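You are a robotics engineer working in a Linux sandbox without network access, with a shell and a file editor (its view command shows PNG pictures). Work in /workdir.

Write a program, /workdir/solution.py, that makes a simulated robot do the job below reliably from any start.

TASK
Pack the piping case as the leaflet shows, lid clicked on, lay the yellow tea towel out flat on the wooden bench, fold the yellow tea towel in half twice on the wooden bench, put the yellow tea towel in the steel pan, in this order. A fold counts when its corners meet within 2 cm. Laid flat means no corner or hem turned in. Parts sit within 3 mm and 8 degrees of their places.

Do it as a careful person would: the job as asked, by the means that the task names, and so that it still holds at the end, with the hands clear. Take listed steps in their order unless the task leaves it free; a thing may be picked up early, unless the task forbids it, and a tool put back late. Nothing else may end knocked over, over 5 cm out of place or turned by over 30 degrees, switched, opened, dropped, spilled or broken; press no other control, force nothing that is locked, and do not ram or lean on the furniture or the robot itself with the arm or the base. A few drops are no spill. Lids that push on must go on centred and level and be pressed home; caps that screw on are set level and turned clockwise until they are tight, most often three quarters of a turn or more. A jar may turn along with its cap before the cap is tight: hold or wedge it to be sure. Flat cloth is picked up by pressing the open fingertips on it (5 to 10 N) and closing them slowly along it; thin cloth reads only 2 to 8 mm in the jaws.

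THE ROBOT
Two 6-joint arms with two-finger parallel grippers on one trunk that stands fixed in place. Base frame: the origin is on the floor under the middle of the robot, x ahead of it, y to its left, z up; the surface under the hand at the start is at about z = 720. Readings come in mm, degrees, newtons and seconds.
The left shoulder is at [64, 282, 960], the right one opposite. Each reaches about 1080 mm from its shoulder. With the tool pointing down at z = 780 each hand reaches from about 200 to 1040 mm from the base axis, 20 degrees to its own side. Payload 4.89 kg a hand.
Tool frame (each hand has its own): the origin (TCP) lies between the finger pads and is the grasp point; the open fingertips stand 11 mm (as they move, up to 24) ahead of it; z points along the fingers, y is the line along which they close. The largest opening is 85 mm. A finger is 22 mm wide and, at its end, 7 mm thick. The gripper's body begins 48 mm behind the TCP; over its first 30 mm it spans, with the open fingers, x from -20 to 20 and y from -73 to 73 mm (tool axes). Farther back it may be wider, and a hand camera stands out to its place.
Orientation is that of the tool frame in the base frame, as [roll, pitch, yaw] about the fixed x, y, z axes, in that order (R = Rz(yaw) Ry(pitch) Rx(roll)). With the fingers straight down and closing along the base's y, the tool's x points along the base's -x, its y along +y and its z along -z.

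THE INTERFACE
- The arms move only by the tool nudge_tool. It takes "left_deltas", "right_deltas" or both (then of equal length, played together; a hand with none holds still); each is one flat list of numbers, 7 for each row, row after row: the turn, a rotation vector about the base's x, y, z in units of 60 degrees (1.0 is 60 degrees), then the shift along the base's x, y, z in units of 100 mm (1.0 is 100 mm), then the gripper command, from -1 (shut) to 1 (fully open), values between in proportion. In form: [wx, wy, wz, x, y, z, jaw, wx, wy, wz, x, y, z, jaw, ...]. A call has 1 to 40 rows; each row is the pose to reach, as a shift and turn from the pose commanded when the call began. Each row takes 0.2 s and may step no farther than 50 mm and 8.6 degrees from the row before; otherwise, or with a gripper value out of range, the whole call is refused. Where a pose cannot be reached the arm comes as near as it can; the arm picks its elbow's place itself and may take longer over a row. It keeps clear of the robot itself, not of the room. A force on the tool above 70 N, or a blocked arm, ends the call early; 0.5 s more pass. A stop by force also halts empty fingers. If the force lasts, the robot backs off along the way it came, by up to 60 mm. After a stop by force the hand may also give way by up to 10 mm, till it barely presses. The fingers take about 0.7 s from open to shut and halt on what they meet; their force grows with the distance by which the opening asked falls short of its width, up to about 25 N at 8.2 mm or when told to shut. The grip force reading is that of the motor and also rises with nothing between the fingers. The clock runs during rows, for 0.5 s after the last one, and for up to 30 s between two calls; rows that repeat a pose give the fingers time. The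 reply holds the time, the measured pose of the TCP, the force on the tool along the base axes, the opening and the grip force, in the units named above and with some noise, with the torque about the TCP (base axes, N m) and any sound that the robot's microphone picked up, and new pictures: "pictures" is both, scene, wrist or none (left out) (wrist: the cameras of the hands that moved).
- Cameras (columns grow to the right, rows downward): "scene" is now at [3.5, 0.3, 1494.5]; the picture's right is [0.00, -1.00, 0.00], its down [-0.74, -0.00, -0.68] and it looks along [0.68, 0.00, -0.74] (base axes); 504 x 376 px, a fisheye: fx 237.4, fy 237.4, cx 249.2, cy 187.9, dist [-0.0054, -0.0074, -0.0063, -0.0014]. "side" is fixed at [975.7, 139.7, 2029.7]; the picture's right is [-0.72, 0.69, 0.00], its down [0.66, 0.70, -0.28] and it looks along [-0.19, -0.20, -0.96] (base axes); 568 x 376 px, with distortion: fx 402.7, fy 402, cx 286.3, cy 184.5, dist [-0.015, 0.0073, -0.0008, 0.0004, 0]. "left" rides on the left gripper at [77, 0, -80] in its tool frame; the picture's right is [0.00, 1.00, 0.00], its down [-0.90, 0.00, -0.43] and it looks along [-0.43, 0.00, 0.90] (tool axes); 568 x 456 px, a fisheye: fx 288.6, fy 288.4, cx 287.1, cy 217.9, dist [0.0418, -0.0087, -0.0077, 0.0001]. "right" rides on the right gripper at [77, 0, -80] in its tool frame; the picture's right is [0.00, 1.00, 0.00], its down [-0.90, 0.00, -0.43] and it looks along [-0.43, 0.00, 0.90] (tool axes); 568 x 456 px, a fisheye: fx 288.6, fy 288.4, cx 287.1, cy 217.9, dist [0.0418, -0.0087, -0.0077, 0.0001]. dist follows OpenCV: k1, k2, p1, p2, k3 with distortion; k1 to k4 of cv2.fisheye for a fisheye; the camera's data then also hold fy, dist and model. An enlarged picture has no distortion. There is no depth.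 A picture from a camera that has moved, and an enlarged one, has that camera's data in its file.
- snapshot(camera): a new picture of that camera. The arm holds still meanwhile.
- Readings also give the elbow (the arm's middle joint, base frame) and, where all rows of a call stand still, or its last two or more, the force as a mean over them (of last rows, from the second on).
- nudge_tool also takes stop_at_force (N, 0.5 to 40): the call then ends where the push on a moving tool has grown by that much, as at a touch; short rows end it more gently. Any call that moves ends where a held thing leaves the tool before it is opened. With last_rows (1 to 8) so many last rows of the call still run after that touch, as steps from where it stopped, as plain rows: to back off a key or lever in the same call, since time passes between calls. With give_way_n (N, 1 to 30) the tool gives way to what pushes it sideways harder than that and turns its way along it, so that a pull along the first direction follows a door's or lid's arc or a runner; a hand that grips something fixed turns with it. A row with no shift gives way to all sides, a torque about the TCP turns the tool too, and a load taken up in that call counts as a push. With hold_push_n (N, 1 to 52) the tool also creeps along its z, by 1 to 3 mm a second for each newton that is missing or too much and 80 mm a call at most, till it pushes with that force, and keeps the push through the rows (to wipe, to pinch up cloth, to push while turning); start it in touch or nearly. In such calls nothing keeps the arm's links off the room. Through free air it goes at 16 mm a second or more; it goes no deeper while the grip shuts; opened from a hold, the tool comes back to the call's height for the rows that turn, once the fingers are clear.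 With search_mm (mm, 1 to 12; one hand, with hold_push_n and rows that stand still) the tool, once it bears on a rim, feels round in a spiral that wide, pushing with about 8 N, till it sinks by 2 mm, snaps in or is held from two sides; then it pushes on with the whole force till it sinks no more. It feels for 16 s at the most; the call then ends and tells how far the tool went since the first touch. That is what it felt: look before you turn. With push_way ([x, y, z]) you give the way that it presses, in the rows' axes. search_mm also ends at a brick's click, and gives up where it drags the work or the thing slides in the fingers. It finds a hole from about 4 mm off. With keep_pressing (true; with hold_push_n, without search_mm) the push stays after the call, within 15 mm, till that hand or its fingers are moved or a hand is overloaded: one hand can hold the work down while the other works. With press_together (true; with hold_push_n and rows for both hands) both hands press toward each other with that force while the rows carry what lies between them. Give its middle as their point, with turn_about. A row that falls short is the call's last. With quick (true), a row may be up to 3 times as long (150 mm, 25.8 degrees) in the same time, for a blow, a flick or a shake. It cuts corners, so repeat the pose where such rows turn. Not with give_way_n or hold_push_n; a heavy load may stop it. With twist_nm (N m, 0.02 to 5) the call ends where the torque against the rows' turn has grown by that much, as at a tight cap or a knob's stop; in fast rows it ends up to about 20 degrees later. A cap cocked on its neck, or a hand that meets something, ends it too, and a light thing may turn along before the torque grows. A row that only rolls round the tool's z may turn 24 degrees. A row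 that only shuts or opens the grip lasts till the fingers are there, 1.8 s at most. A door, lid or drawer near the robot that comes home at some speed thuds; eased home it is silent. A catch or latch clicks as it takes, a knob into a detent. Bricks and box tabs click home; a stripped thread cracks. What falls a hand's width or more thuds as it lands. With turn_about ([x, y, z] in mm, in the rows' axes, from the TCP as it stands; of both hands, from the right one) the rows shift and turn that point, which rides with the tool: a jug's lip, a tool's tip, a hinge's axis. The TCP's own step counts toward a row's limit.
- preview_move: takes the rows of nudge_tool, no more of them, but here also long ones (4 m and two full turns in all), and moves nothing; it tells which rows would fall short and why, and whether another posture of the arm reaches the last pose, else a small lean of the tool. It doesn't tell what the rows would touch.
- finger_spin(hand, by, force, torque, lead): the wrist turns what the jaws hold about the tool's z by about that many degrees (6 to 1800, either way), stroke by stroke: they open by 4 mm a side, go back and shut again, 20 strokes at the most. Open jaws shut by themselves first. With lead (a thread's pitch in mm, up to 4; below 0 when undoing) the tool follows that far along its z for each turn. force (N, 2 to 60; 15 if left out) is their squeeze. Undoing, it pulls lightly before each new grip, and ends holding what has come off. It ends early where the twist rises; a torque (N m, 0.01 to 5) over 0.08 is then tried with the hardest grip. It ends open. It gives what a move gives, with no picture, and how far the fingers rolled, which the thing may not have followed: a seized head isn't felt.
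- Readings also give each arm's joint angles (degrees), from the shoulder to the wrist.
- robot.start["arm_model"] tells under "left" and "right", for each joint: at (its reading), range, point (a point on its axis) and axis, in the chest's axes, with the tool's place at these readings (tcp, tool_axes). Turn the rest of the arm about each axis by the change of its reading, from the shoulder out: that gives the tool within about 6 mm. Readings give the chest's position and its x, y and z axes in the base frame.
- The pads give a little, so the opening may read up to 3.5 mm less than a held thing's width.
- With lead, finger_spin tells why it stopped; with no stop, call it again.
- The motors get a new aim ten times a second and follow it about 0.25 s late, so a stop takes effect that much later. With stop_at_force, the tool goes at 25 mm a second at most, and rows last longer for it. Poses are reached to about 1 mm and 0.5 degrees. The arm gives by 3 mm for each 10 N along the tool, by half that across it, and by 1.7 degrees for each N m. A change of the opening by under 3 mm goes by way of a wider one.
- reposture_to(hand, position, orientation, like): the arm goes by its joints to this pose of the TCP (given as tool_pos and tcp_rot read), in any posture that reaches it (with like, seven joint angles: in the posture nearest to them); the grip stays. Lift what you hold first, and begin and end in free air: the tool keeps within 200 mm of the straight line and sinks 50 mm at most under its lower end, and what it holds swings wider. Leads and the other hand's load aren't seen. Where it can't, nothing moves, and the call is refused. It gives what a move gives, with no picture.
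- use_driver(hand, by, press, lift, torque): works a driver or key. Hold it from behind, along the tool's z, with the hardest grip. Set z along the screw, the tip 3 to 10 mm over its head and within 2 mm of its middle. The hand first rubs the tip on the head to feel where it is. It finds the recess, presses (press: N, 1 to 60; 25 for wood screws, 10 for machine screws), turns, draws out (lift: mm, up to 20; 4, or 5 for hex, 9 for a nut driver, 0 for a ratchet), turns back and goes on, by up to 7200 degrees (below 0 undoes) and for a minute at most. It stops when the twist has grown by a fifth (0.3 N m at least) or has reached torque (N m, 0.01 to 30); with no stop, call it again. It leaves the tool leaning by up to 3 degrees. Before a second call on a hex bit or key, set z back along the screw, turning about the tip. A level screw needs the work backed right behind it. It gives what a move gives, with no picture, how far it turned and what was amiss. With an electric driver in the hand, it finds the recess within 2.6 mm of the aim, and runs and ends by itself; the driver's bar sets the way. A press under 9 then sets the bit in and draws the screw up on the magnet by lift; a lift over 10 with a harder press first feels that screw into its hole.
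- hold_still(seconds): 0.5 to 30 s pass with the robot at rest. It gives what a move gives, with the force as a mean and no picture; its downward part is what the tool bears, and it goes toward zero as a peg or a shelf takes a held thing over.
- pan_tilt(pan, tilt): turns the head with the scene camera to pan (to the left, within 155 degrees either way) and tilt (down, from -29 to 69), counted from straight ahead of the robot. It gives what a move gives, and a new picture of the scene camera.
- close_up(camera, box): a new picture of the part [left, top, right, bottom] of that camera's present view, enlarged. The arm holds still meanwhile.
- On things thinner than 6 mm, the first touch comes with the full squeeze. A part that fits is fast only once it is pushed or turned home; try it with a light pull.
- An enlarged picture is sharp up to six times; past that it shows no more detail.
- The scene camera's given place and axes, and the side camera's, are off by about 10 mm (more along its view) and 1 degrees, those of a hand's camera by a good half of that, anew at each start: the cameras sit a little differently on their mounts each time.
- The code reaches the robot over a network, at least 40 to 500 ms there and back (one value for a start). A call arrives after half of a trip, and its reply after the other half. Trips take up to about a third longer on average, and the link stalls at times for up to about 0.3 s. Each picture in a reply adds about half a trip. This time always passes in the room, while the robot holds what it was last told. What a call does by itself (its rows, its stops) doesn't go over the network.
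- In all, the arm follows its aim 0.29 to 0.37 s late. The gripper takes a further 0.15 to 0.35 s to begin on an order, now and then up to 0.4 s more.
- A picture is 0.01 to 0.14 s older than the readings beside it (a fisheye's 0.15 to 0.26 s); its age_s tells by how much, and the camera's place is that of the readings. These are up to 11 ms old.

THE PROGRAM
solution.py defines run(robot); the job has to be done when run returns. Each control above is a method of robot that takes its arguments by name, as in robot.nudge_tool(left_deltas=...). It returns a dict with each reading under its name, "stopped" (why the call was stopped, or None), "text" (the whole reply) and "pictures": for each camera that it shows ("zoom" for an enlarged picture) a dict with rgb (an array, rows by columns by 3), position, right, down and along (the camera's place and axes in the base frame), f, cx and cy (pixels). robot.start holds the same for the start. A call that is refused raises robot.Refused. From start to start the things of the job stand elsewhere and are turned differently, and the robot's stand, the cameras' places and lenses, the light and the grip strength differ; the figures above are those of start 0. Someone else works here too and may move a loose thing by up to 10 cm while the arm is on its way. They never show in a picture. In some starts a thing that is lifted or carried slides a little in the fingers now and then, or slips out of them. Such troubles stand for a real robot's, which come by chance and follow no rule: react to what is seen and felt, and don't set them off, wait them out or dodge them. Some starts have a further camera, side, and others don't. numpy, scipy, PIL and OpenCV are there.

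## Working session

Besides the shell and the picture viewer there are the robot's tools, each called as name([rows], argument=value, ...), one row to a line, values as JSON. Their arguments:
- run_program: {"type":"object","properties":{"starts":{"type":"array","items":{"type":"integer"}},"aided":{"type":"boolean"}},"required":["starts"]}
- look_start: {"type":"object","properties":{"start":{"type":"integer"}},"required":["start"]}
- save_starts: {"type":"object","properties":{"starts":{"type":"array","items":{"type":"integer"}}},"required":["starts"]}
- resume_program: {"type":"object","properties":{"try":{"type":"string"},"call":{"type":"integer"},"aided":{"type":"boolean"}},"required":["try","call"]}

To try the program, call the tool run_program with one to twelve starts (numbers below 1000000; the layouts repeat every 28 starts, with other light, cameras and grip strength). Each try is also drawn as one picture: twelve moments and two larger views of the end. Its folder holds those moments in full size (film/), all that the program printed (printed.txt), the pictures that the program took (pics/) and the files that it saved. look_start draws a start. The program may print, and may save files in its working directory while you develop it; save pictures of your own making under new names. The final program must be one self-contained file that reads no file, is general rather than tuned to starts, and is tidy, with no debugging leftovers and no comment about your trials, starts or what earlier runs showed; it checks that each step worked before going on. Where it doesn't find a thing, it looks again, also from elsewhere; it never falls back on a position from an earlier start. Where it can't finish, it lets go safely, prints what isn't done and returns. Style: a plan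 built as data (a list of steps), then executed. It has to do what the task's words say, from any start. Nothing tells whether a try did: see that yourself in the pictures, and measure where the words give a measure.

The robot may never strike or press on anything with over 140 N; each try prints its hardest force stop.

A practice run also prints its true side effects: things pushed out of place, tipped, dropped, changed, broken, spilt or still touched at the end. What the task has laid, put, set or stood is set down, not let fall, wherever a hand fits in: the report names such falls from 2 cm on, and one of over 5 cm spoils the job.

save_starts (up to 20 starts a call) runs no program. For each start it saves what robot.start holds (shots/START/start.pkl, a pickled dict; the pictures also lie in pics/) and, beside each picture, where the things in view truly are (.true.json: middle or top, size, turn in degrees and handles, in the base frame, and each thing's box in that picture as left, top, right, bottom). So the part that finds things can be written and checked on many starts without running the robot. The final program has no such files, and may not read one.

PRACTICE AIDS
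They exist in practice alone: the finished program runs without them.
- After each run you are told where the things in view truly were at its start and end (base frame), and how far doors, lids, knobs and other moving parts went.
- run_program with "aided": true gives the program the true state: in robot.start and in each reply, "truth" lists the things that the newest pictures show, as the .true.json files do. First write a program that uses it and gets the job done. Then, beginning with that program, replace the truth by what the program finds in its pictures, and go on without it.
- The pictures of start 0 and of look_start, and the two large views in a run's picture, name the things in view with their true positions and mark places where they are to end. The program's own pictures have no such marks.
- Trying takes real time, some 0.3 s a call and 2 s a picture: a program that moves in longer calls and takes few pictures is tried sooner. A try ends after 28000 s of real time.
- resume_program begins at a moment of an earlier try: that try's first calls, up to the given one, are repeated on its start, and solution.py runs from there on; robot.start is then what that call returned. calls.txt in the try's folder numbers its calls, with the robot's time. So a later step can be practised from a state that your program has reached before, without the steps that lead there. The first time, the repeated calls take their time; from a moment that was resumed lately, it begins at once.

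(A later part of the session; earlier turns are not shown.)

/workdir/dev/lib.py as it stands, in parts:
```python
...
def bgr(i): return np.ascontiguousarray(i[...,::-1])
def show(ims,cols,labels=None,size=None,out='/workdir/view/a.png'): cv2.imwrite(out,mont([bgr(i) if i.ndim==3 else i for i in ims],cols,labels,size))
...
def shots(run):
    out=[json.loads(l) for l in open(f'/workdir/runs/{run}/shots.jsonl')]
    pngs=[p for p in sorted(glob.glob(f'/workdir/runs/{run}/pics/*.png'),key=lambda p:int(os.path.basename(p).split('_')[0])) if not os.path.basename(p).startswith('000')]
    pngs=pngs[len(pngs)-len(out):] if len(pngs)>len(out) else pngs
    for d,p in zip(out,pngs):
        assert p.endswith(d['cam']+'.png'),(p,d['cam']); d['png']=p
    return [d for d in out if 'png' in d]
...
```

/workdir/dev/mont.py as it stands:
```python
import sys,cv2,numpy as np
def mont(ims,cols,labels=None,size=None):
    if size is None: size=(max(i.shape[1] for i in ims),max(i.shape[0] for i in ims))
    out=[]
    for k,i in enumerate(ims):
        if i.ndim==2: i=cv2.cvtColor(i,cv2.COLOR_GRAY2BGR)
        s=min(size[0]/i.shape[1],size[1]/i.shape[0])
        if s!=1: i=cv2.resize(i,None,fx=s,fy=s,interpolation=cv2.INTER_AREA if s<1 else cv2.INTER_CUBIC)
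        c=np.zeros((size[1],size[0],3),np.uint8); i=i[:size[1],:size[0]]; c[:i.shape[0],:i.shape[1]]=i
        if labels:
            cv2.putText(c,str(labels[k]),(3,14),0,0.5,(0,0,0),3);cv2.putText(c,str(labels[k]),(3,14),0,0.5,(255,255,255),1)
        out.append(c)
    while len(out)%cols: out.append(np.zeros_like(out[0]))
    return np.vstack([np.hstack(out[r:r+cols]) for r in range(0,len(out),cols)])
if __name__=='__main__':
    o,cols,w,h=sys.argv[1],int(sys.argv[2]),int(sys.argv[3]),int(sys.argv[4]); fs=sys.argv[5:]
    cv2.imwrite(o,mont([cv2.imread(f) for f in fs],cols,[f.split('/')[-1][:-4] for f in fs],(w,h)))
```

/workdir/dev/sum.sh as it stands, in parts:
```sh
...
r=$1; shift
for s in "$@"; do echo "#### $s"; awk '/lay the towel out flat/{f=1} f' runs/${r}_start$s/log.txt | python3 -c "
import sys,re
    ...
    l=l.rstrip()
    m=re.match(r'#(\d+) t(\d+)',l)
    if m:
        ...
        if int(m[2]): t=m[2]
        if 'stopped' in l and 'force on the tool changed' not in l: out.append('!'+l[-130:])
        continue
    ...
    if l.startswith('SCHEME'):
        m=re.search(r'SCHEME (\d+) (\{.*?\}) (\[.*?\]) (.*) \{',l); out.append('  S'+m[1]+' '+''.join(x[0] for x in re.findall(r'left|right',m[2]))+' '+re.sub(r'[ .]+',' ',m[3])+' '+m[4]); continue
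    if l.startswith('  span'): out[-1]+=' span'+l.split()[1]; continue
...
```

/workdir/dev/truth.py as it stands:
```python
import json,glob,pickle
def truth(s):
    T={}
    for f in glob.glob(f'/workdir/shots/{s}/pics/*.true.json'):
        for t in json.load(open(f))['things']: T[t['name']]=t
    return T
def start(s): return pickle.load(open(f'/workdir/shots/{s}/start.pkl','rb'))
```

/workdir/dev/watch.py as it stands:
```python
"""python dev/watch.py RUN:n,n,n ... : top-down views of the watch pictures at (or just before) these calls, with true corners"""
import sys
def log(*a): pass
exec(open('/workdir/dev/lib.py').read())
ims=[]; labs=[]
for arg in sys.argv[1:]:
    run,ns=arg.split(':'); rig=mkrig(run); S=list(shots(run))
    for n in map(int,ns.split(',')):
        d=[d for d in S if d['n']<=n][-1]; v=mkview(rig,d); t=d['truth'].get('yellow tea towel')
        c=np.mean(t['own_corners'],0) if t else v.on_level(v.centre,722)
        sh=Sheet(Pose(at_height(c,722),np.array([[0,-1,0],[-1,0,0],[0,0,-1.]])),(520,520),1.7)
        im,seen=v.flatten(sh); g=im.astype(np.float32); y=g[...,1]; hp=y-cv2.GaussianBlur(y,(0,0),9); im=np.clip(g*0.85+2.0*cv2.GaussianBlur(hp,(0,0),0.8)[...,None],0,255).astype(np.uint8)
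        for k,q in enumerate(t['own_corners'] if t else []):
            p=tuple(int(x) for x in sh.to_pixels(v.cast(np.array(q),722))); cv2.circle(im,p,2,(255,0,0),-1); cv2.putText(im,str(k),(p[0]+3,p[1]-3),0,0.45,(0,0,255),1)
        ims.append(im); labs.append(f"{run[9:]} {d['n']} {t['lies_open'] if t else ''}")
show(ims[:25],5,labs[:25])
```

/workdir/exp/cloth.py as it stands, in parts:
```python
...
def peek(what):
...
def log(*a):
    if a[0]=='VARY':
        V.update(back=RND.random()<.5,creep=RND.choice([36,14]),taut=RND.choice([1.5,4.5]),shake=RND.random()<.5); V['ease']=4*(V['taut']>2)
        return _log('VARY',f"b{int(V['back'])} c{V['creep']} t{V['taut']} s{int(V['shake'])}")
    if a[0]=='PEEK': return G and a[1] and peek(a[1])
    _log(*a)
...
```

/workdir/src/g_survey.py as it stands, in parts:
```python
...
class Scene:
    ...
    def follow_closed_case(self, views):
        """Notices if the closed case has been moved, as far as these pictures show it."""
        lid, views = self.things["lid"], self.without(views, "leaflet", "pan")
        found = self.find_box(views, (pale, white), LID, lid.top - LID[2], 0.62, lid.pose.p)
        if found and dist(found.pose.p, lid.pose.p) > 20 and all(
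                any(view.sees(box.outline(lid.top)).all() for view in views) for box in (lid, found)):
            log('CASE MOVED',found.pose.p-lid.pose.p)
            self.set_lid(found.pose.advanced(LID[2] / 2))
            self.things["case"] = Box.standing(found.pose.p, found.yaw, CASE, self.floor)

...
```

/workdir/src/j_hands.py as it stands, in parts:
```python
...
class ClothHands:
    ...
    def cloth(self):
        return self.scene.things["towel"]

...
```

```bash
cd /workdir && cat > dev/sum.py <<'EOF'
"""python dev/sum.py RUN start... : short story of the towel part"""
import sys,re
r=sys.argv[1]
for s in sys.argv[2:]:
    L=open(f'/workdir/runs/{r}_start{s}/log.txt').read().split('\n')
    k=[i for i,l in enumerate(L) if 'lay the towel out flat' in l]
    print('####',s); out=['']; t=n=0; vary=''
    for l in L[k[0]:] if k else []:
        m=re.match(r'#(\d+) t(\d+)',l)
        if m:
            n=m[1]
            if int(m[2]): t=m[2]
            if 'stopped' in l and 'force on the tool changed' not in l and 'force on the tool change' not in l and 'the force on the to' not in l: out.append('!'+l[-100:])
            continue
        if l.startswith('TRUTH'):
            m=re.search(r'TRUTH (\w+) open (\S+) top (\d+).*13 (.*)',l); d=m[4].replace(',','')
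            if m[1]=='watch': out.append(f'#{n} t{t} o{m[2]} z{m[3]} '+d)
            elif m[1]=='taut' and '-t' in r+s or m[1]=='taut': out[-1]+=f' #{n}'+d.rsplit(' ',2)[0]+']'
            continue
        if l.startswith('FLAT?'):
            m=re.search(r'needs (\[.*?\]) blunt (\S+) wavy (\d+) area (\S+) room (\S+)',l)
            if float(m[4])>0.8: out[-1]+=' F'+re.sub(r'[ .]+',' ',m[1])+f' w{m[3]} r{m[5]}'
            continue
        if l.startswith('VARY'): vary=l[5:].replace(' ',''); continue
        if l.startswith('SCHEME'):
            m=re.search(r'SCHEME (\d+) (\{.*?\}) (\[.*?\]) (.*) \{(.*)',l); hem=re.search(r' (7|20)\.0 [23]\d\d',' '+m[4])
            out[-1]+='\n'*(len(out[-1].split('\n')[-1])>95)+' | S'+m[1]+' '+''.join(x[0] for x in re.findall(r'left|right',m[2]))+' '+re.sub(r'[ .]+',' ',m[3])+' '+m[4].replace('.0','')+(' '+vary if hem else ''); continue
        if l.startswith('  span'): out[-1]+=' sp'+l.split()[1]; continue
        if l.startswith('  PINCH'): out[-1]+=' p'+l.split()[3]; continue
        if l.startswith('NEXT'): out[-1]+=' N'+' '.join(f'({a},{b})' for a,b in re.findall(r'\], \S+ (\d+), (?:np.float\d+\()?([\d.]+)',l)); continue
        if l.startswith('FOLD?'): out[-1]+=' '+re.sub(r'[ .]+',' ',l.split(']')[0])+']'; continue
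        if l.startswith(('CASE MOVED','  box','  plan','CORNERS','HEMS','  shift','ENDS','  SMOOTH','  tips')) or not l: continue
        out.append(l[:110].replace('===== ','== '))
    print('\n'.join(out[1:]))
EOF
python dev/sum.py 026 112 113 115 122 125 124 118
```

```text
#### 112
== lay the towel out flat
#143 t347 o0.29 z788 [115 223 137 133 163 244] | S47 r [117 104 ] -90  130 0 p2.1
#153 t381 o0.3 z859 [183 357 234 109 212 386] | S48 l [45 16 ] 0 edge 120 441 p0.1 p2.3 sp474 #176[399 369 256 301]
#182 t458 o0.38 z849 [306 337 210 187 142 467] N(414,2.0) (339,16.5) | S117 l [230 160 ] -90  7 351 b1c14t1.5s0 p2.5 sp361 #194[415 403 218 242]
#209 t524 o0.94 z739 [416 385 308 296 487 515] F[ 7 -1 3 41 ] w11 r25 | S122 rl [ 230 -112 ] 90  7 366 b1c14t1.5s1 p2.5 p2.5 sp387 #229[417 404 240 233]
#246 t612 o0.87 z747 [385 407 290 239 489 462] F[ 4 36 -2 53 ] w8 r17 | S121 rl [229 184 ] -90  7 366 b0c36t4.5s0 p2.2 p2.4 sp377 #264[401 417 231 237]
#281 t696 o0.97 z739 [402 390 314 291 488 508] F[-1 -0 2 37 ] w15 r21 | S102 rl [21 24 ] 0 edge 7 267 b1c14t4.5s1 p2.6 p2.3 sp277 #301[345 344 318 303]
#316 t792 o1.0 z734 [405 410 314 305 514 509] F[-1 1 4 5 ] w10 r4
== fold the towel in half | S31 rl [246 32 ] -180  6 272 p2.2 p2.4
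#336 t854 o0.51 z734 [30 8 316 297 316 298] FOLD? [209 213 317 319 ]
== fold the towel in half again | S146 rl [21 16 ] 0 edge 9 157 p2.8 p4.3 p3.9
#368 t958 o0.27 z746 [30 14 16 11 26 22] FOLD? [163 168 207 217 ]
== put the towel in the pan | S10 r [ 318 -382 ] 151  12 0 p6.9
#382 t1006 o0.26 z753 [19 12 9 4 15 16]
PAN? [[-85.0, 99.0], [-77.0, -117.0], [73.0, -96.0], [84.0, 100.0]]
#### 113
== lay the towel out flat
#117 t244 o0.29 z788 [118 297 132 129 201 248] | S38 r [141 88 ] -90  130 0 p3.3
#127 t274 o0.34 z873 [283 344 164 256 491 160] | S29 l [ 53 -48 ] 0 edge 120 441 p3.3 sp420 #140[403 401 243 278]
#146 t311 o0.28 z864 [329 363 151 241 496 178] N | S38  [141 88 ] -90  130 0
#151 t333 o0.32 z871 [299 358 155 232 486 197] | S29 l [ 53 -48 ] 0 edge 120 441 p3.4 p2.3 sp443 #174[394 396 282 281]
#180 t392 o0.3 z863 [326 360 184 234 491 153] N(210,10.4) | S223 l [182 176 ] -90  7 252 b1c14t1.5s0 p2.4 sp244 #192[351 372 294 284]
#207 t450 o0.93 z738 [389 407 316 287 510 488] F[ 28 25 11 -10 ] w14 r6 | S199 lr [ 21 -16 ] 0 edge 7 267 b1c36t4.5s0 p2.3 p2.7 sp278 #226[358 333 306 296]
#243 t538 o0.96 z738 [395 412 295 317 505 507] F[23 -3 12 1 ] w14 r10 | S184 rl [181 168 ] -90  7 267 b0c36t4.5s1 p2.4 p2.4 sp282 #263[348 347 309 318]
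#278 t615 o1.0 z728 [411 415 311 316 520 517] F[ 5 3 0 -2 ] w9 r16
== fold the towel in half | S157 rl [198 112 ] -90  6 275 p2.3 p2.3
#299 t670 o0.53 z736 [5 5 314 318 318 314] FOLD? [210 212 321 324 ]
== fold the towel in half again | S146 rl [ 22 -24 ] 0 edge 9 157 p2.4 p3.4
#320 t732 o0.27 z753 [10 17 5 6 15 14] FOLD? [157 179 209 215 ]
== put the towel in the pan | S11 r [ 187 -489 ] 45  12 0 p12.6
#335 t775 o0.26 z755 [8 14 8 4 12 11]
PAN? [[-73.0, 100.0], [-93.0, -103.0], [77.0, -114.0], [86.0, 97.0]]
#### 115
== lay the towel out flat
#126 t249 o0.26 z783 [122 248 132 68 141 246] | S72 r [214 48 ] -60  130 0 p2.2
#136 t278 o0.32 z858 [187 321 214 176 133 387] | S58 l [46 48 ] 0 edge 120 441 p3.4 p3.6 p4.0 sp439 #169[279 352 245 268]
#175 t361 o0.37 z851 [165 325 222 180 128 363] N(338,2.3) | S130 l [230 176 ] -90  7 351 b1c36t1.5s1 p2.3 sp361 #189[367 393 214 234]
#204 t421 o0.8 z753 [371 320 256 267 416 448] F[40 29 38 46 ] w16 r24 | S403 lr [438 16 ] 180  7 267 b0c36t4.5s0 p2.4 p4.0 p2.3 sp230 #236[338 330 302 260]
#253 t531 o0.98 z738 [411 396 306 307 501 512] F[18 3 -3 2 ] w12 r6 | S66 rl [22 16 ] 0 edge 7 267 b0c36t1.5s0 p2.9 p2.5 sp267 #275[362 352 314 311]
#292 t624 o1.0 z732 [403 412 313 311 510 516] F[-1 -0 6 6 ] w6 r13
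== fold the towel in half | S83 rl [237 32 ] 180  6 272 p2.2 p2.3
#313 t684 o0.52 z730 [6 9 314 314 312 316] FOLD? [208 210 314 320 ]
== fold the towel in half again | S163 rl [22 32 ] 0 edge 9 155 p6.1 p4.4
#334 t746 o0.26 z738 [8 16 18 3 9 17] FOLD? [165 165 206 212 ]
== put the towel in the pan | S10 r [ 271 -364 ] 146  12 0 p11.3
#348 t786 o0.26 z742 [5 10 11 10 13 8]
PAN? [[-80.0, 97.0], [-85.0, -111.0], [76.0, -113.0], [80.0, 92.0]]
#### 122
== lay the towel out flat
#107 t235 o0.29 z791 [123 240 149 102 154 259] | S48 r [117 48 ] -90  130 0 p2.6
#117 t267 o0.35 z862 [190 329 197 112 159 385] | S50 l [45 24 ] 0 edge 120 441 p2.7 sp425 #134[248 349 239 237]
#140 t313 o0.43 z852 [205 326 213 205 140 397] N(345,2.5) | S115 l [229 176 ] -90  7 351 b1c36t4.5s1 p2.3 sp364 #154[392 402 227 242]
#171 t379 o0.92 z740 [414 363 311 292 466 515] F[ 7 15 3 43 ] w10 r24 | S156 rl [ 230 -112 ] 90  7 366 b0c36t4.5s1 p2.4 p2.7 sp388 #193[418 407 244 234]
#210 t460 o0.96 z741 [412 411 285 311 494 521] F[-1 35 -2 -2 ] w9 r20 | S165 rl [229 176 ] -90  7 366 b0c36t4.5s0 p2.3 p2.5 sp383 #234[413 418 229 241]
#251 t554 o1.0 z725 [412 415 315 317 518 523] F[-3 2 3 2 ] w6 r13
== fold the towel in half | S32 rl [246 32 ] -180  6 273 p2.2 p2.6
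#271 t610 o0.51 z734 [4 5 316 319 317 318] FOLD? [212 213 318 319 ]
== fold the towel in half again | S168 lr [21 32 ] 0 edge 9 159 p3.7 p4.6
#293 t681 o0.27 z736 [6 6 6 2 5 8] FOLD? [162 167 210 213 ]
== put the towel in the pan | S12 r [ 175 -386 ] 30  12 0 p14.4
#307 t721 o0.25 z771 [16 128 134 9 15 128]
PAN? [[-68.0, 121.0], [-124.0, -58.0], [74.0, -103.0], [87.0, 103.0]]
#### 125
== lay the towel out flat
#91 t218 o0.25 z788 [115 243 144 56 118 252] | S30 r [126 96 ] -90  130 0 p1.6
#101 t251 o0.35 z864 [223 281 247 204 61 454] | S49 l [ 45 -48 ] 0 edge 120 441 p0.0 p2.5 sp472 #122[404 349 286 301]
#128 t319 o0.38 z851 [281 330 254 172 118 431] N(355,2.9) (237,4.3) | S220 l [438 -16 ] -180  7 252 b1c36t4.5s0 p2.4 sp240 #140[330 319 281 115]
#155 t381 o0.72 z754 [413 395 252 138 415 471] | S204 rl [ 229 -112 ] 90  7 366 b0c36t4.5s1 p2.3 p2.5 sp368 #175[415 403 230 242]
#190 t464 o0.99 z740 [411 415 312 299 520 507] F[ 4 24 -4 3 ] w8 r16 | S137 lr [230 160 ] -90  7 366 b1c36t4.5s0 p2.7 p2.5 sp378 #209[413 416 238 253]
#224 t546 o1.0 z726 [415 411 318 318 523 519] F[ 2 2 -3 6 ] w6 r14
== fold the towel in half | S85 rl [285 8 ] -180  6 271 p2.4 p2.3
#245 t608 o0.51 z732 [4 3 318 317 320 315] FOLD? [212 212 316 323 ]
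== fold the towel in half again | S153 rl [ 21 -24 ] 0 edge 9 158 p2.1 p2.4 p3.0
FAILED OutOfReach('a pose was out of reach')
== lay the towel out flat
#279 t702 o0.48 z747 [4 29 285 261 260 286] | S148 rl [438 0 ] -180  7 267 b0c36t1.5s1 p2.4 p2.3 sp283 #297[82 77 305 312]
#312 t780 o0.56 z751 [60 71 311 315 320 321] | S22 rl [ 45 -40 ] 8 edge 7 267 b1c36t4.5s1 p2.3 p2.4 sp279 #332[20 319 318 300]
#349 t866 o0.61 z755 [47 376 312 287 327 319] | S191 rl [ 45 -40 ] 8 edge 7 267 b0c14t1.5s0 p2.6 p2.3 sp282 #367[351 350 319 306]
#382 t949 o1.0 z730 [409 411 316 315 513 521] F[-0 -2 10 3 ] w7 r13
== fold the towel in half | S87 rl [286 0 ] -180  6 274 p2.5 p2.3
#403 t1023 o0.5 z737 [9 9 318 314 310 321] FOLD? [204 213 320 321 ]
== fold the towel in half again | S154 lr [21 32 ] 0 edge 9 155 p2.3 p3.4 p4.2
#435 t1121 o0.27 z741 [8 3 7 6 5 8] FOLD? [160 166 207 213 ]
== put the towel in the pan | S9 r [ 223 -442 ] 52  12 0 p14.0
TIMEUP
#### 124
== lay the towel out flat
#145 t305 o0.26 z788 [123 223 136 31 103 236] | S119 r [109 168 ] -90  130 0 p1.6
#157 t344 o0.45 z863 [240 349 216 107 144 435] | S56 l [46 48 ] 0 edge 120 441 p2.4 sp474 #172[390 377 264 273]
#178 t390 o0.42 z845 [320 360 247 203 141 468] N(354,15.3) (246,4.6) | S142 l [230 192 ] -90  7 351 b1c14t4.5s1 p2.4
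! 1030.4] F[1.33, 1.57, 1.84] w0.0 g21.8 stopped in row 25 (right hand): the held thing left the tool
TROUBLE Dropped('stopped in row 25 (right hand): the held thing left the tool; the commanded pose is now the m
 | S49  [286 56 ] -180  20 0
#197 t452 o0.21 z784 [48 247 102 187 145 69] | S65 l [117 -24 ] 90  130 0 p1.9
#208 t491 o0.28 z895 [228 350 93 240 431 145] | S51 r [46 72 ] 0 edge 120 441 p4.7 p2.8 sp422 #229[309 371 280 293]
#235 t548 o0.34 z854 [264 336 188 263 484 86] N | S53  [109 56 ] 90  130 0
#240 t570 o0.34 z867 [180 356 141 285 439 78] | S51 r [46 72 ] 0 edge 120 441 p2.6 sp459 #254[395 367 242 303]
#260 t618 o0.34 z855 [275 354 97 269 446 191] N(236,3.6) | S214 r [438 56 ] -180  7 252 b0c14t1.5s0 p3.2 sp273 #272[328 371 306 296]
#287 t675 o0.96 z734 [393 414 308 309 518 497] F[25 10 4 9 ] w9 r-10 | S73 rl [21 40 ] 0 edge 7 267 b1c36t4.5s0 p2.5 p3.2 sp267 #310[355 346 317 307]
#325 t776 o0.94 z738 [391 390 308 314 501 498] F[26 8 26 4 ] w7 r6 | S166 lr [437 40 ] -180  7 267 b0c14t4.5s0 p2.3 p2.3 sp275 #345[338 338 308 318]
#362 t862 o1.0 z728 [411 410 311 315 515 518] F[7 2 7 4 ] w8 r15
== fold the towel in half | S35 lr [237 40 ] -180  6 272 p2.5 p2.5
#382 t916 o0.53 z737 [4 4 314 316 316 314] FOLD? [207 209 318 321 ]
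== fold the towel in half again | S163 rl [21 32 ] 0 edge 9 154 p2.1 p3.3 p4.5
#417 t1022 o0.26 z748 [29 8 23 16 17 9] FOLD? [165 169 208 216 ]
== put the towel in the pan | S9 r [ 352 -325 ] 159  12 0 p4.4
FAILED Missed('the fingers do not get hold of the towel')
== lay the towel out flat
TIMEUP
#### 118
== lay the towel out flat
#107 t212 o0.34 z793 [124 308 141 118 206 258] | S19 r [126 96 ] -90  130 0 p3.1
#117 t243 o0.35 z862 [227 294 134 243 415 100] | S44 l [54 -8 ] 0 edge 120 441 p3.1 sp412 #134[319 386 190 292]
 | S36  [110 56 ] 90  130 0
#143 t306 o0.27 z887 [293 232 208 135 419 117] | S44 r [54 -8 ] 0 edge 120 441 p2.9 sp378 #155[335 390 177 258]
 | S19  [126 96 ] -90  130 0
#164 t358 o0.39 z875 [276 339 183 237 486 152] | S44 l [54 -8 ] 0 edge 120 441 p2.9 sp473 #176[398 384 291 267]
#182 t395 o0.31 z865 [326 355 176 234 499 154] N | S19  [126 96 ] -90  130 0
#187 t416 o0.34 z877 [313 326 181 219 495 135] | S44 l [54 -8 ] 0 edge 120 441 p2.9 sp467 #201[401 386 293 265]
#207 t454 o0.33 z867 [330 360 176 235 500 159] N(200,7.9) | S165 l [438 -0 ] -180  7 252 b1c36t1.5s1 p2.4 sp212 #219[348 318 240 269]
#234 t509 o0.83 z752 [412 380 309 258 507 465] F[30 20 16 56 ] w25 r37 | S41 rl [ 22 -16 ] 0 edge 7 267 b0c36t1.5s1 p2.5 p2.5 sp279 #254[338 354 314 297]
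#269 t590 o0.97 z739 [381 414 312 313 496 515] F[-10 2 44 -3 ] w10 r18 | S101 rl [454 24 ] -180  7 267 b0c14t1.5s1 p2.6 p2.2 sp281 #287[340 355 312 316]
#306 t669 o0.96 z737 [413 402 316 298 514 506] F[22 1 18 7 ] w12 r13 | S157 rl [22 0 ] 0 edge 7 366 b0c36t1.5s0 p2.3 p2.2 sp380 #324[418 404 239 239]
#339 t747 o0.93 z740 [414 410 241 313 478 511] F[ 5 54 -2 2 ] w17 r18 | S83 rl [334 0 ] -180  7 366 b1c36t1.5s0 p2.5 p2.4 sp381 #357[412 418 243 244]
#374 t833 o1.0 z726 [416 416 318 317 526 521] F[ 1 -1 2 4 ] w5 r9
== fold the towel in half | S6 lr [198 -32 ] 90  6 273 p2.4 p2.4
#395 t893 o0.5 z732 [7 8 317 318 320 315] FOLD? [209 213 319 322 ]
== fold the towel in half again | S58 rl [54 32 ] 0 edge 9 157 p3.1 p2.4
#416 t960 o0.26 z742 [9 17 15 10 8 21] FOLD? [164 167 204 217 ]
== put the towel in the pan | S9 r [ 455 -387 ] 163  12 0 p3.8
FAILED Missed('the fingers do not get hold of the towel')
== lay the towel out flat
#429 t987 o0.27 z759 [5 40 29 58 53 33] | S4 r [134 88 ] -90  130 0 p1.2
!8, 1171.2] F[0.0, -0.1, 0.7] w0.0 g14.2 stopped in row 23 (right hand): the held thing left the tool
TROUBLE Dropped('stopped in row 23 (right hand): the held thing left the tool; the commanded pose is now the m
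TIMEUP
```

```bash
cd /workdir
python dev/sum.py 026 117 121 128 136; cat /tmp/kin2627.out | cut -c1-300
```

```text
#### 117
== lay the towel out flat
#161 t337 o0.24 z792 [101 208 129 27 81 224] | S33 r [ 109 -184 ] -90  130 0 p0.0 p1.3
#186 t401 o0.38 z859 [275 320 174 178 364 184] | S42 l [54 -0 ] 0 edge 120 441 p3.2
!, 1006.6] F[-0.4, -0.2, 0.0] w0.0 g16.2 stopped in row 9 (right hand): the held thing left the tool;
TROUBLE Dropped('stopped in row 9 (right hand): the held thing left the tool; the commanded pose is now the me
 | S10  [142 64 ] -90  20 0
#209 t464 o0.19 z783 [240 64 284 86 267 80] | S51 r [101 32 ] -90  130 0 p4.5 p10.1 p3.7
#241 t546 o0.24 z884 [310 194 216 103 399 96] | S41 l [46 40 ] 0 edge 45 441 p4.0 p4.2 p3.7 sp388 #283[360 245 275 261]
 | S65  [118 -48 ] 90  130 0
#292 t669 o0.28 z875 [191 289 151 251 427 53] | S47 r [ 45 -128 ] 0 edge 45 441 p2.8 sp423 #306[349 399 148 258]
#312 t719 o0.46 z787 [341 391 146 243 460 213] N(220,4.0) | S168 r [ 174 -208 ] 90  7 252 b1c14t1.5s1 p2.3 sp209 #326[342 311 119 257]
#341 t778 o0.64 z745 [346 378 120 258 488 287] | S274 rl [325 0 ] -180  7 366 b1c36t1.5s1 p2.3 p2.2 sp356 #365[366 385 235 267]
#380 t867 o0.88 z740 [350 408 243 294 472 454] F[15 53 1 28 ] w14 r13 | S73 rl [14 8 ] 0 edge 7 366 b0c14t4.5s0 p2.9 p2.8 sp383 #400[378 416 237 237]
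#415 t949 o0.9 z739 [406 391 288 255 483 481] F[ 4 17 6 47 ] w11 r-3 | S88 rl [341 0 ] -180  7 366 b1c14t4.5s0 p2.5 p2.5 sp376 #437[417 404 232 231]
#452 t1031 o0.89 z740 [402 397 228 306 477 481] F[-3 54 5 30 ] w20 r18 | S253 lr [22 24 ] 0 edge 7 267 b0c14t1.5s1 p2.6 p2.4 sp252 #473[325 342 290 279]
TIMEUP
#### 121
== lay the towel out flat
#111 t253 o0.29 z787 [110 294 154 110 192 250] | S15 l [182 -64 ] 30  130 0 p2.0
#121 t287 o0.42 z860 [248 326 253 205 103 484] | S84 r [230 64 ] -60  45 441 p0.5 p1.8 sp475 #142[406 395 282 281]
#148 t344 o0.53 z775 [388 354 255 249 158 481] N(262,23.0) (347,1.4) | S176 r [ 301 -160 ] 90  7 351 b1c14t4.5s1 p2.4 sp374 #162[262 387 255 259]
!0.2, 761.9] F[0.0, 1.2, 0.5] w2.4 g23.4 stopped in row 17 (left hand): the held thing left the tool;
TROUBLE Dropped('stopped in row 17 (left hand): the held thing left the tool; the commanded pose is now the me
#173 t419 o0.55 z758 [331 351 225 291 126 474] | S15 l [182 -64 ] 30  130 0 p2.4
#183 t454 o0.34 z886 [353 281 155 186 171 456] | S87 r [230 64 ] -60  45 441 p0.0 p2.4 sp441 #201[391 365 193 268]
#207 t514 o0.39 z803 [333 325 126 164 210 421] N(140,10.7) (320,3.8) | S123 r [453 -16 ] 172  7 252 b1c14t4.5s1 p2.9 sp338 #219[236 404 215 229]
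#233 t598 o0.45 z755 [273 391 200 266 215 462] | S15 l [182 -64 ] 30  130 0 p2.5
#245 t639 o0.27 z878 [255 288 128 91 213 318] | S94 r [230 64 ] -60  45 441 p8.3 p2.4 sp395 #266[376 315 160 295]
 | S50  [ 413 -112 ] -60  130 0
#275 t723 o0.42 z862 [300 267 182 221 98 467]
TROUBLE Unreachable('the hands have no way to take the towel') | S24  [134 -32 ] 0  20 0
#282 t757 o0.33 z789 [264 136 120 194 74 265] | S15 l [182 -64 ] 30  130 0 p13.5 p2.9
#302 t815 o0.39 z888 [308 237 152 220 114 418] | S85 r [230 64 ] -60  45 441 p5.1 p1.6 sp453 #323[349 348 281 273]
#329 t876 o0.44 z801 [327 322 205 234 134 442] N(236,9.3) (307,6.2) | S139 r [454 -32 ] 165  7 252 b1c14t4.5s0 p2.5 sp308 #341[339 157 234 281]
#353 t954 o0.41 z758 [330 200 271 265 124 434] | S15 l [182 -64 ] 30  130 0 p7.8 p2.6
TIMEUP
#### 128
== lay the towel out flat
#91 t193 o0.28 z783 [115 268 141 59 148 251] | S76 l [101 -48 ] 90  130 0 p2.0
#102 t230 o0.39 z858 [235 312 228 143 92 450] | S39 r [ 46 -48 ] 0 edge 45 441 p1.3 sp472 #119[368 368 252 259]
#125 t278 o0.52 z787 [332 374 272 228 141 444] N(260,5.0) (360,2.6) | S251 r [438 24 ] -180  7 252 b0c14t1.5s0 p2.3 sp250 #139[331 305 264 265]
#154 t332 o0.87 z751 [375 369 288 308 494 458] F[ 9 44 54 16 ] w27 r21 | S201 rl [ 21 -16 ] 0 edge 7 267 b1c14t1.5s0 p3.8 p2.8 p2.3 sp264 #181[337 349 312 312]
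#198 t435 o0.99 z736 [396 404 315 310 512 503] F[12 3 8 -1 ] w12 r5 | S202 rl [438 24 ] -180  7 267 b0c14t1.5s0 p2.0 p2.3 sp279 #218[333 334 317 310]
#235 t512 o1.0 z728 [408 410 317 312 517 515] F[11 6 7 -3 ] w7 r18 | S282 rl [222 128 ] -90  7 366 b0c14t4.5s1 p2.0 p2.5 sp388 #257[394 408 242 207]
#274 t591 o1.0 z729 [389 415 313 299 518 492] F[9 4 1 3 ] w17 r9 | S221 rl [53 0 ] 0 edge 7 366 b1c14t4.5s0 p2.2 p2.2 sp387 #292[392 413 239 236]
#310 t674 o0.9 z750 [412 382 313 281 488 504] F[ 2 51 7 6 ] w11 r8 | S141 rl [342 -0 ] -180  7 366 b0c36t1.5s1 p2.3 p2.3 sp380 #333[416 407 234 232]
#348 t755 o1.0 z728 [394 414 317 297 518 496] F[-0 0 2 5 ] w15 r-3 | S93 rl [53 0 ] 0 edge 7 366 b1c36t4.5s1 p2.7 p2.6 sp374 #368[400 418 240 234]
#386 t843 o0.87 z745 [408 370 260 243 471 454] F[ 5 38 5 32 ] w11 r8 | S141 rl [342 -0 ] -180  7 366 b0c14t4.5s0 p2.5 p2.9 sp376 #407[415 393 225 234]
#422 t922 o0.94 z740 [390 389 295 292 513 462] F[-4 16 7 36 ] w25 r-7 | S141 r [101 48 ] -90  130 0 p2.9
#434 t957 o0.32 z872 [336 227 248 135 444 151] | S40 l [ 46 -48 ] 0 edge 45 441 p2.6 sp477 #450[380 369 270 312]
#456 t1002 o0.57 z784 [370 373 267 307 495 117] N(357,2.8) (254,16.3) | S238 l [158 208 ] -90  7 252 b1c14t4.5s1 p2.3 sp253 #474[335 322 293 303]
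TIMEUP
#### 136
== lay the towel out flat
#146 t297 o0.25 z803 [119 234 138 112 163 245] | S53 r [126 104 ] -90  130 0 p2.8
#156 t328 o0.47 z859 [233 204 222 259 30 445] | S29 l [53 -0 ] 0 edge 120 441 p0.2 p2.4 sp453 #177[404 341 268 303]
#183 t387 o0.35 z850 [300 310 238 185 116 447] N(230,3.5) | S226 l [438 -24 ] -180  7 252 b1c36t1.5s1 p2.3 sp240 #195[335 265 272 154]
#213 t453 o0.56 z758 [411 328 261 149 263 422] | S191 rl [38 8 ] 0 edge 7 366 b0c14t4.5s1 p2.4 p2.4 sp386 #233[408 396 225 236]
#253 t550 o0.89 z741 [406 414 240 291 474 501] F[ 4 36 3 46 ] w9 r4 | S49 r [126 104 ] -90  130 0 p1.9
#264 t585 o0.41 z860 [233 330 180 292 491 53] | S26 l [53 -0 ] 0 edge 120 441 p2.7 sp475 #278[392 384 284 311]
#284 t627 o0.4 z850 [307 362 200 284 502 111] N(331,11.9) (255,6.4) | S152 l [334 8 ] -180  7 351 b1c36t4.5s0 p2.4 sp362 #296[404 404 236 276]
#316 t695 o0.99 z730 [409 388 301 315 522 485] F[ 7 -2 2 8 ] w14 r-6 | S92 rl [38 8 ] 0 edge 7 366 b1c36t1.5s1 p2.4 p2.5 sp375 #337[418 407 234 243]
#357 t791 o0.98 z740 [405 413 315 318 519 516] F[ 1 21 0 7 ] w24 r5 | S244 rl [ 45 -32 ] 8 edge 7 366 b1c36t1.5s0 p2.5 p2.3 sp374 #376[417 409 237 240]
#396 t886 o0.95 z739 [394 413 312 317 512 512] F[-1 20 3 23 ] w23 r4 | S77 l [117 -48 ] 90  130 0 p2.3
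#406 t926 o0.34 z867 [317 291 225 185 476 109] | S32 r [53 -0 ] 0 edge 120 441 p2.5 sp477 #420[396 399 303 316]
#426 t967 o0.42 z852 [356 344 259 238 512 122] N(239,5.2) (329,2.2) | S217 r [438 24 ] -180  7 252 b0c36t1.5s1 p2.4 sp260 #440[311 341 296 296]
#457 t1029 o1.0 z732 [412 398 304 315 525 494] F[4 4 5 2 ] w14 r20 | S47 rl [ 22 -16 ] 0 edge 7 267 b0c14t4.5s1 p2.5 p2.5 sp273 #477[354 333 310 315]
TIMEUP
26 Failed('the towel does not lie flat') in lay_flat cpu41 move620 gap213 clear24 costs ['78', '0', '81', '4', '78', '0', '81', '4', '78', '0', '81', '4', '78', '0', '81', '4', '78', '0', '81', '4', '78', '0', '81', '4'] ["TROUBLE Unreachable('the hands have no way to take the towel')", "TROUBLE Unr
27 OK cpu32 move353 gap50 clear9 costs ['45', '191', '355', '507', '465', '212', '197', '45'] []
```

```bash
cd /workdir && python dev/watch.py 026_start112:209,246,281,316 026_start113:243 026_start115:253 026_start122:171,210 026_start125:190 026_start124:325 026_start118:269,306,339 026_start128:198,235,274,310,348 026_start136:253,316,357,396,457 026_start117:415,452
```

```text
(no output)
```

View /workdir/view/a.png

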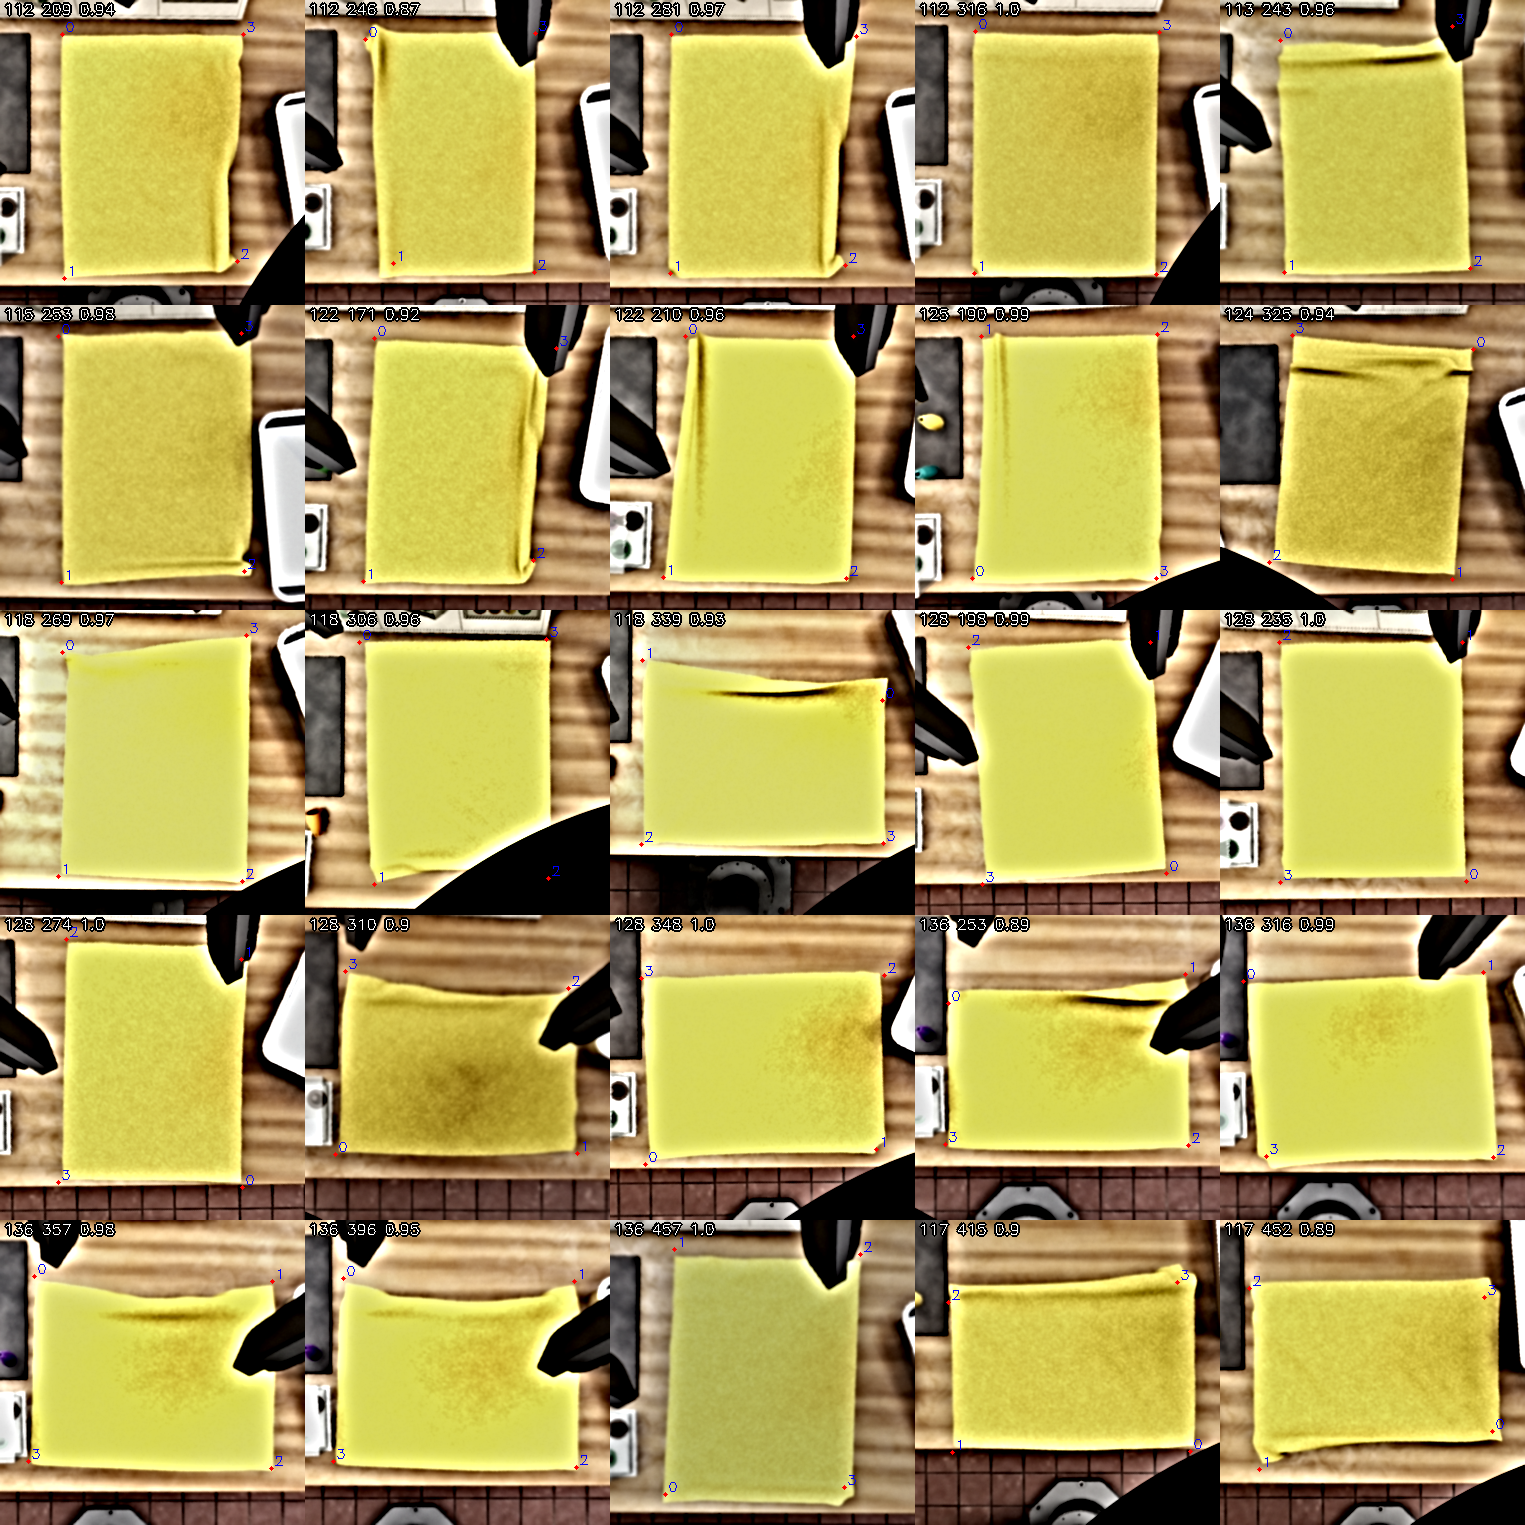

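```bash
cd /workdir && cat > dev/peek.py <<'EOF'
"""python dev/peek.py TAG RUN:n,n ... : the pictures with this tag last before these calls"""
import sys
def log(*a): pass
exec(open('/workdir/dev/lib.py').read())
ims=[]; labs=[]; tags=sys.argv[1].split(',')
for arg in sys.argv[2:]:
    run,ns=arg.split(':'); S=list(shots(run))
    for n in map(int,ns.split(',')):
        for tag in tags:
            cams=['left','right'] if tag[-1]!='Z' else ['zoom']
            for cam in cams:
                d=[d for d in S if d['n']<=n and d['tag']==tag.rstrip('Z') and d['cam']==cam][-1]
                im=bgr(cv2.imread(d['png'])); im=cv2.resize(im,(380,305),interpolation=cv2.INTER_AREA)
                g=im.astype(np.float32); y=g[...,1]; hp=y-cv2.GaussianBlur(y,(0,0),12); im=np.clip(g*0.85+1.3*cv2.GaussianBlur(hp,(0,0),0.8)[...,None],0,255).astype(np.uint8)
                ims.append(im); labs.append(f"{run[9:]} {d['n']} {tag} {cam[0]}")
show(ims[:20],4,labs[:20])
EOF
python dev/peek.py taut,laid 026_start112:281 026_start122:210,251 026_start118:269,339
```

```text
(no output)
```

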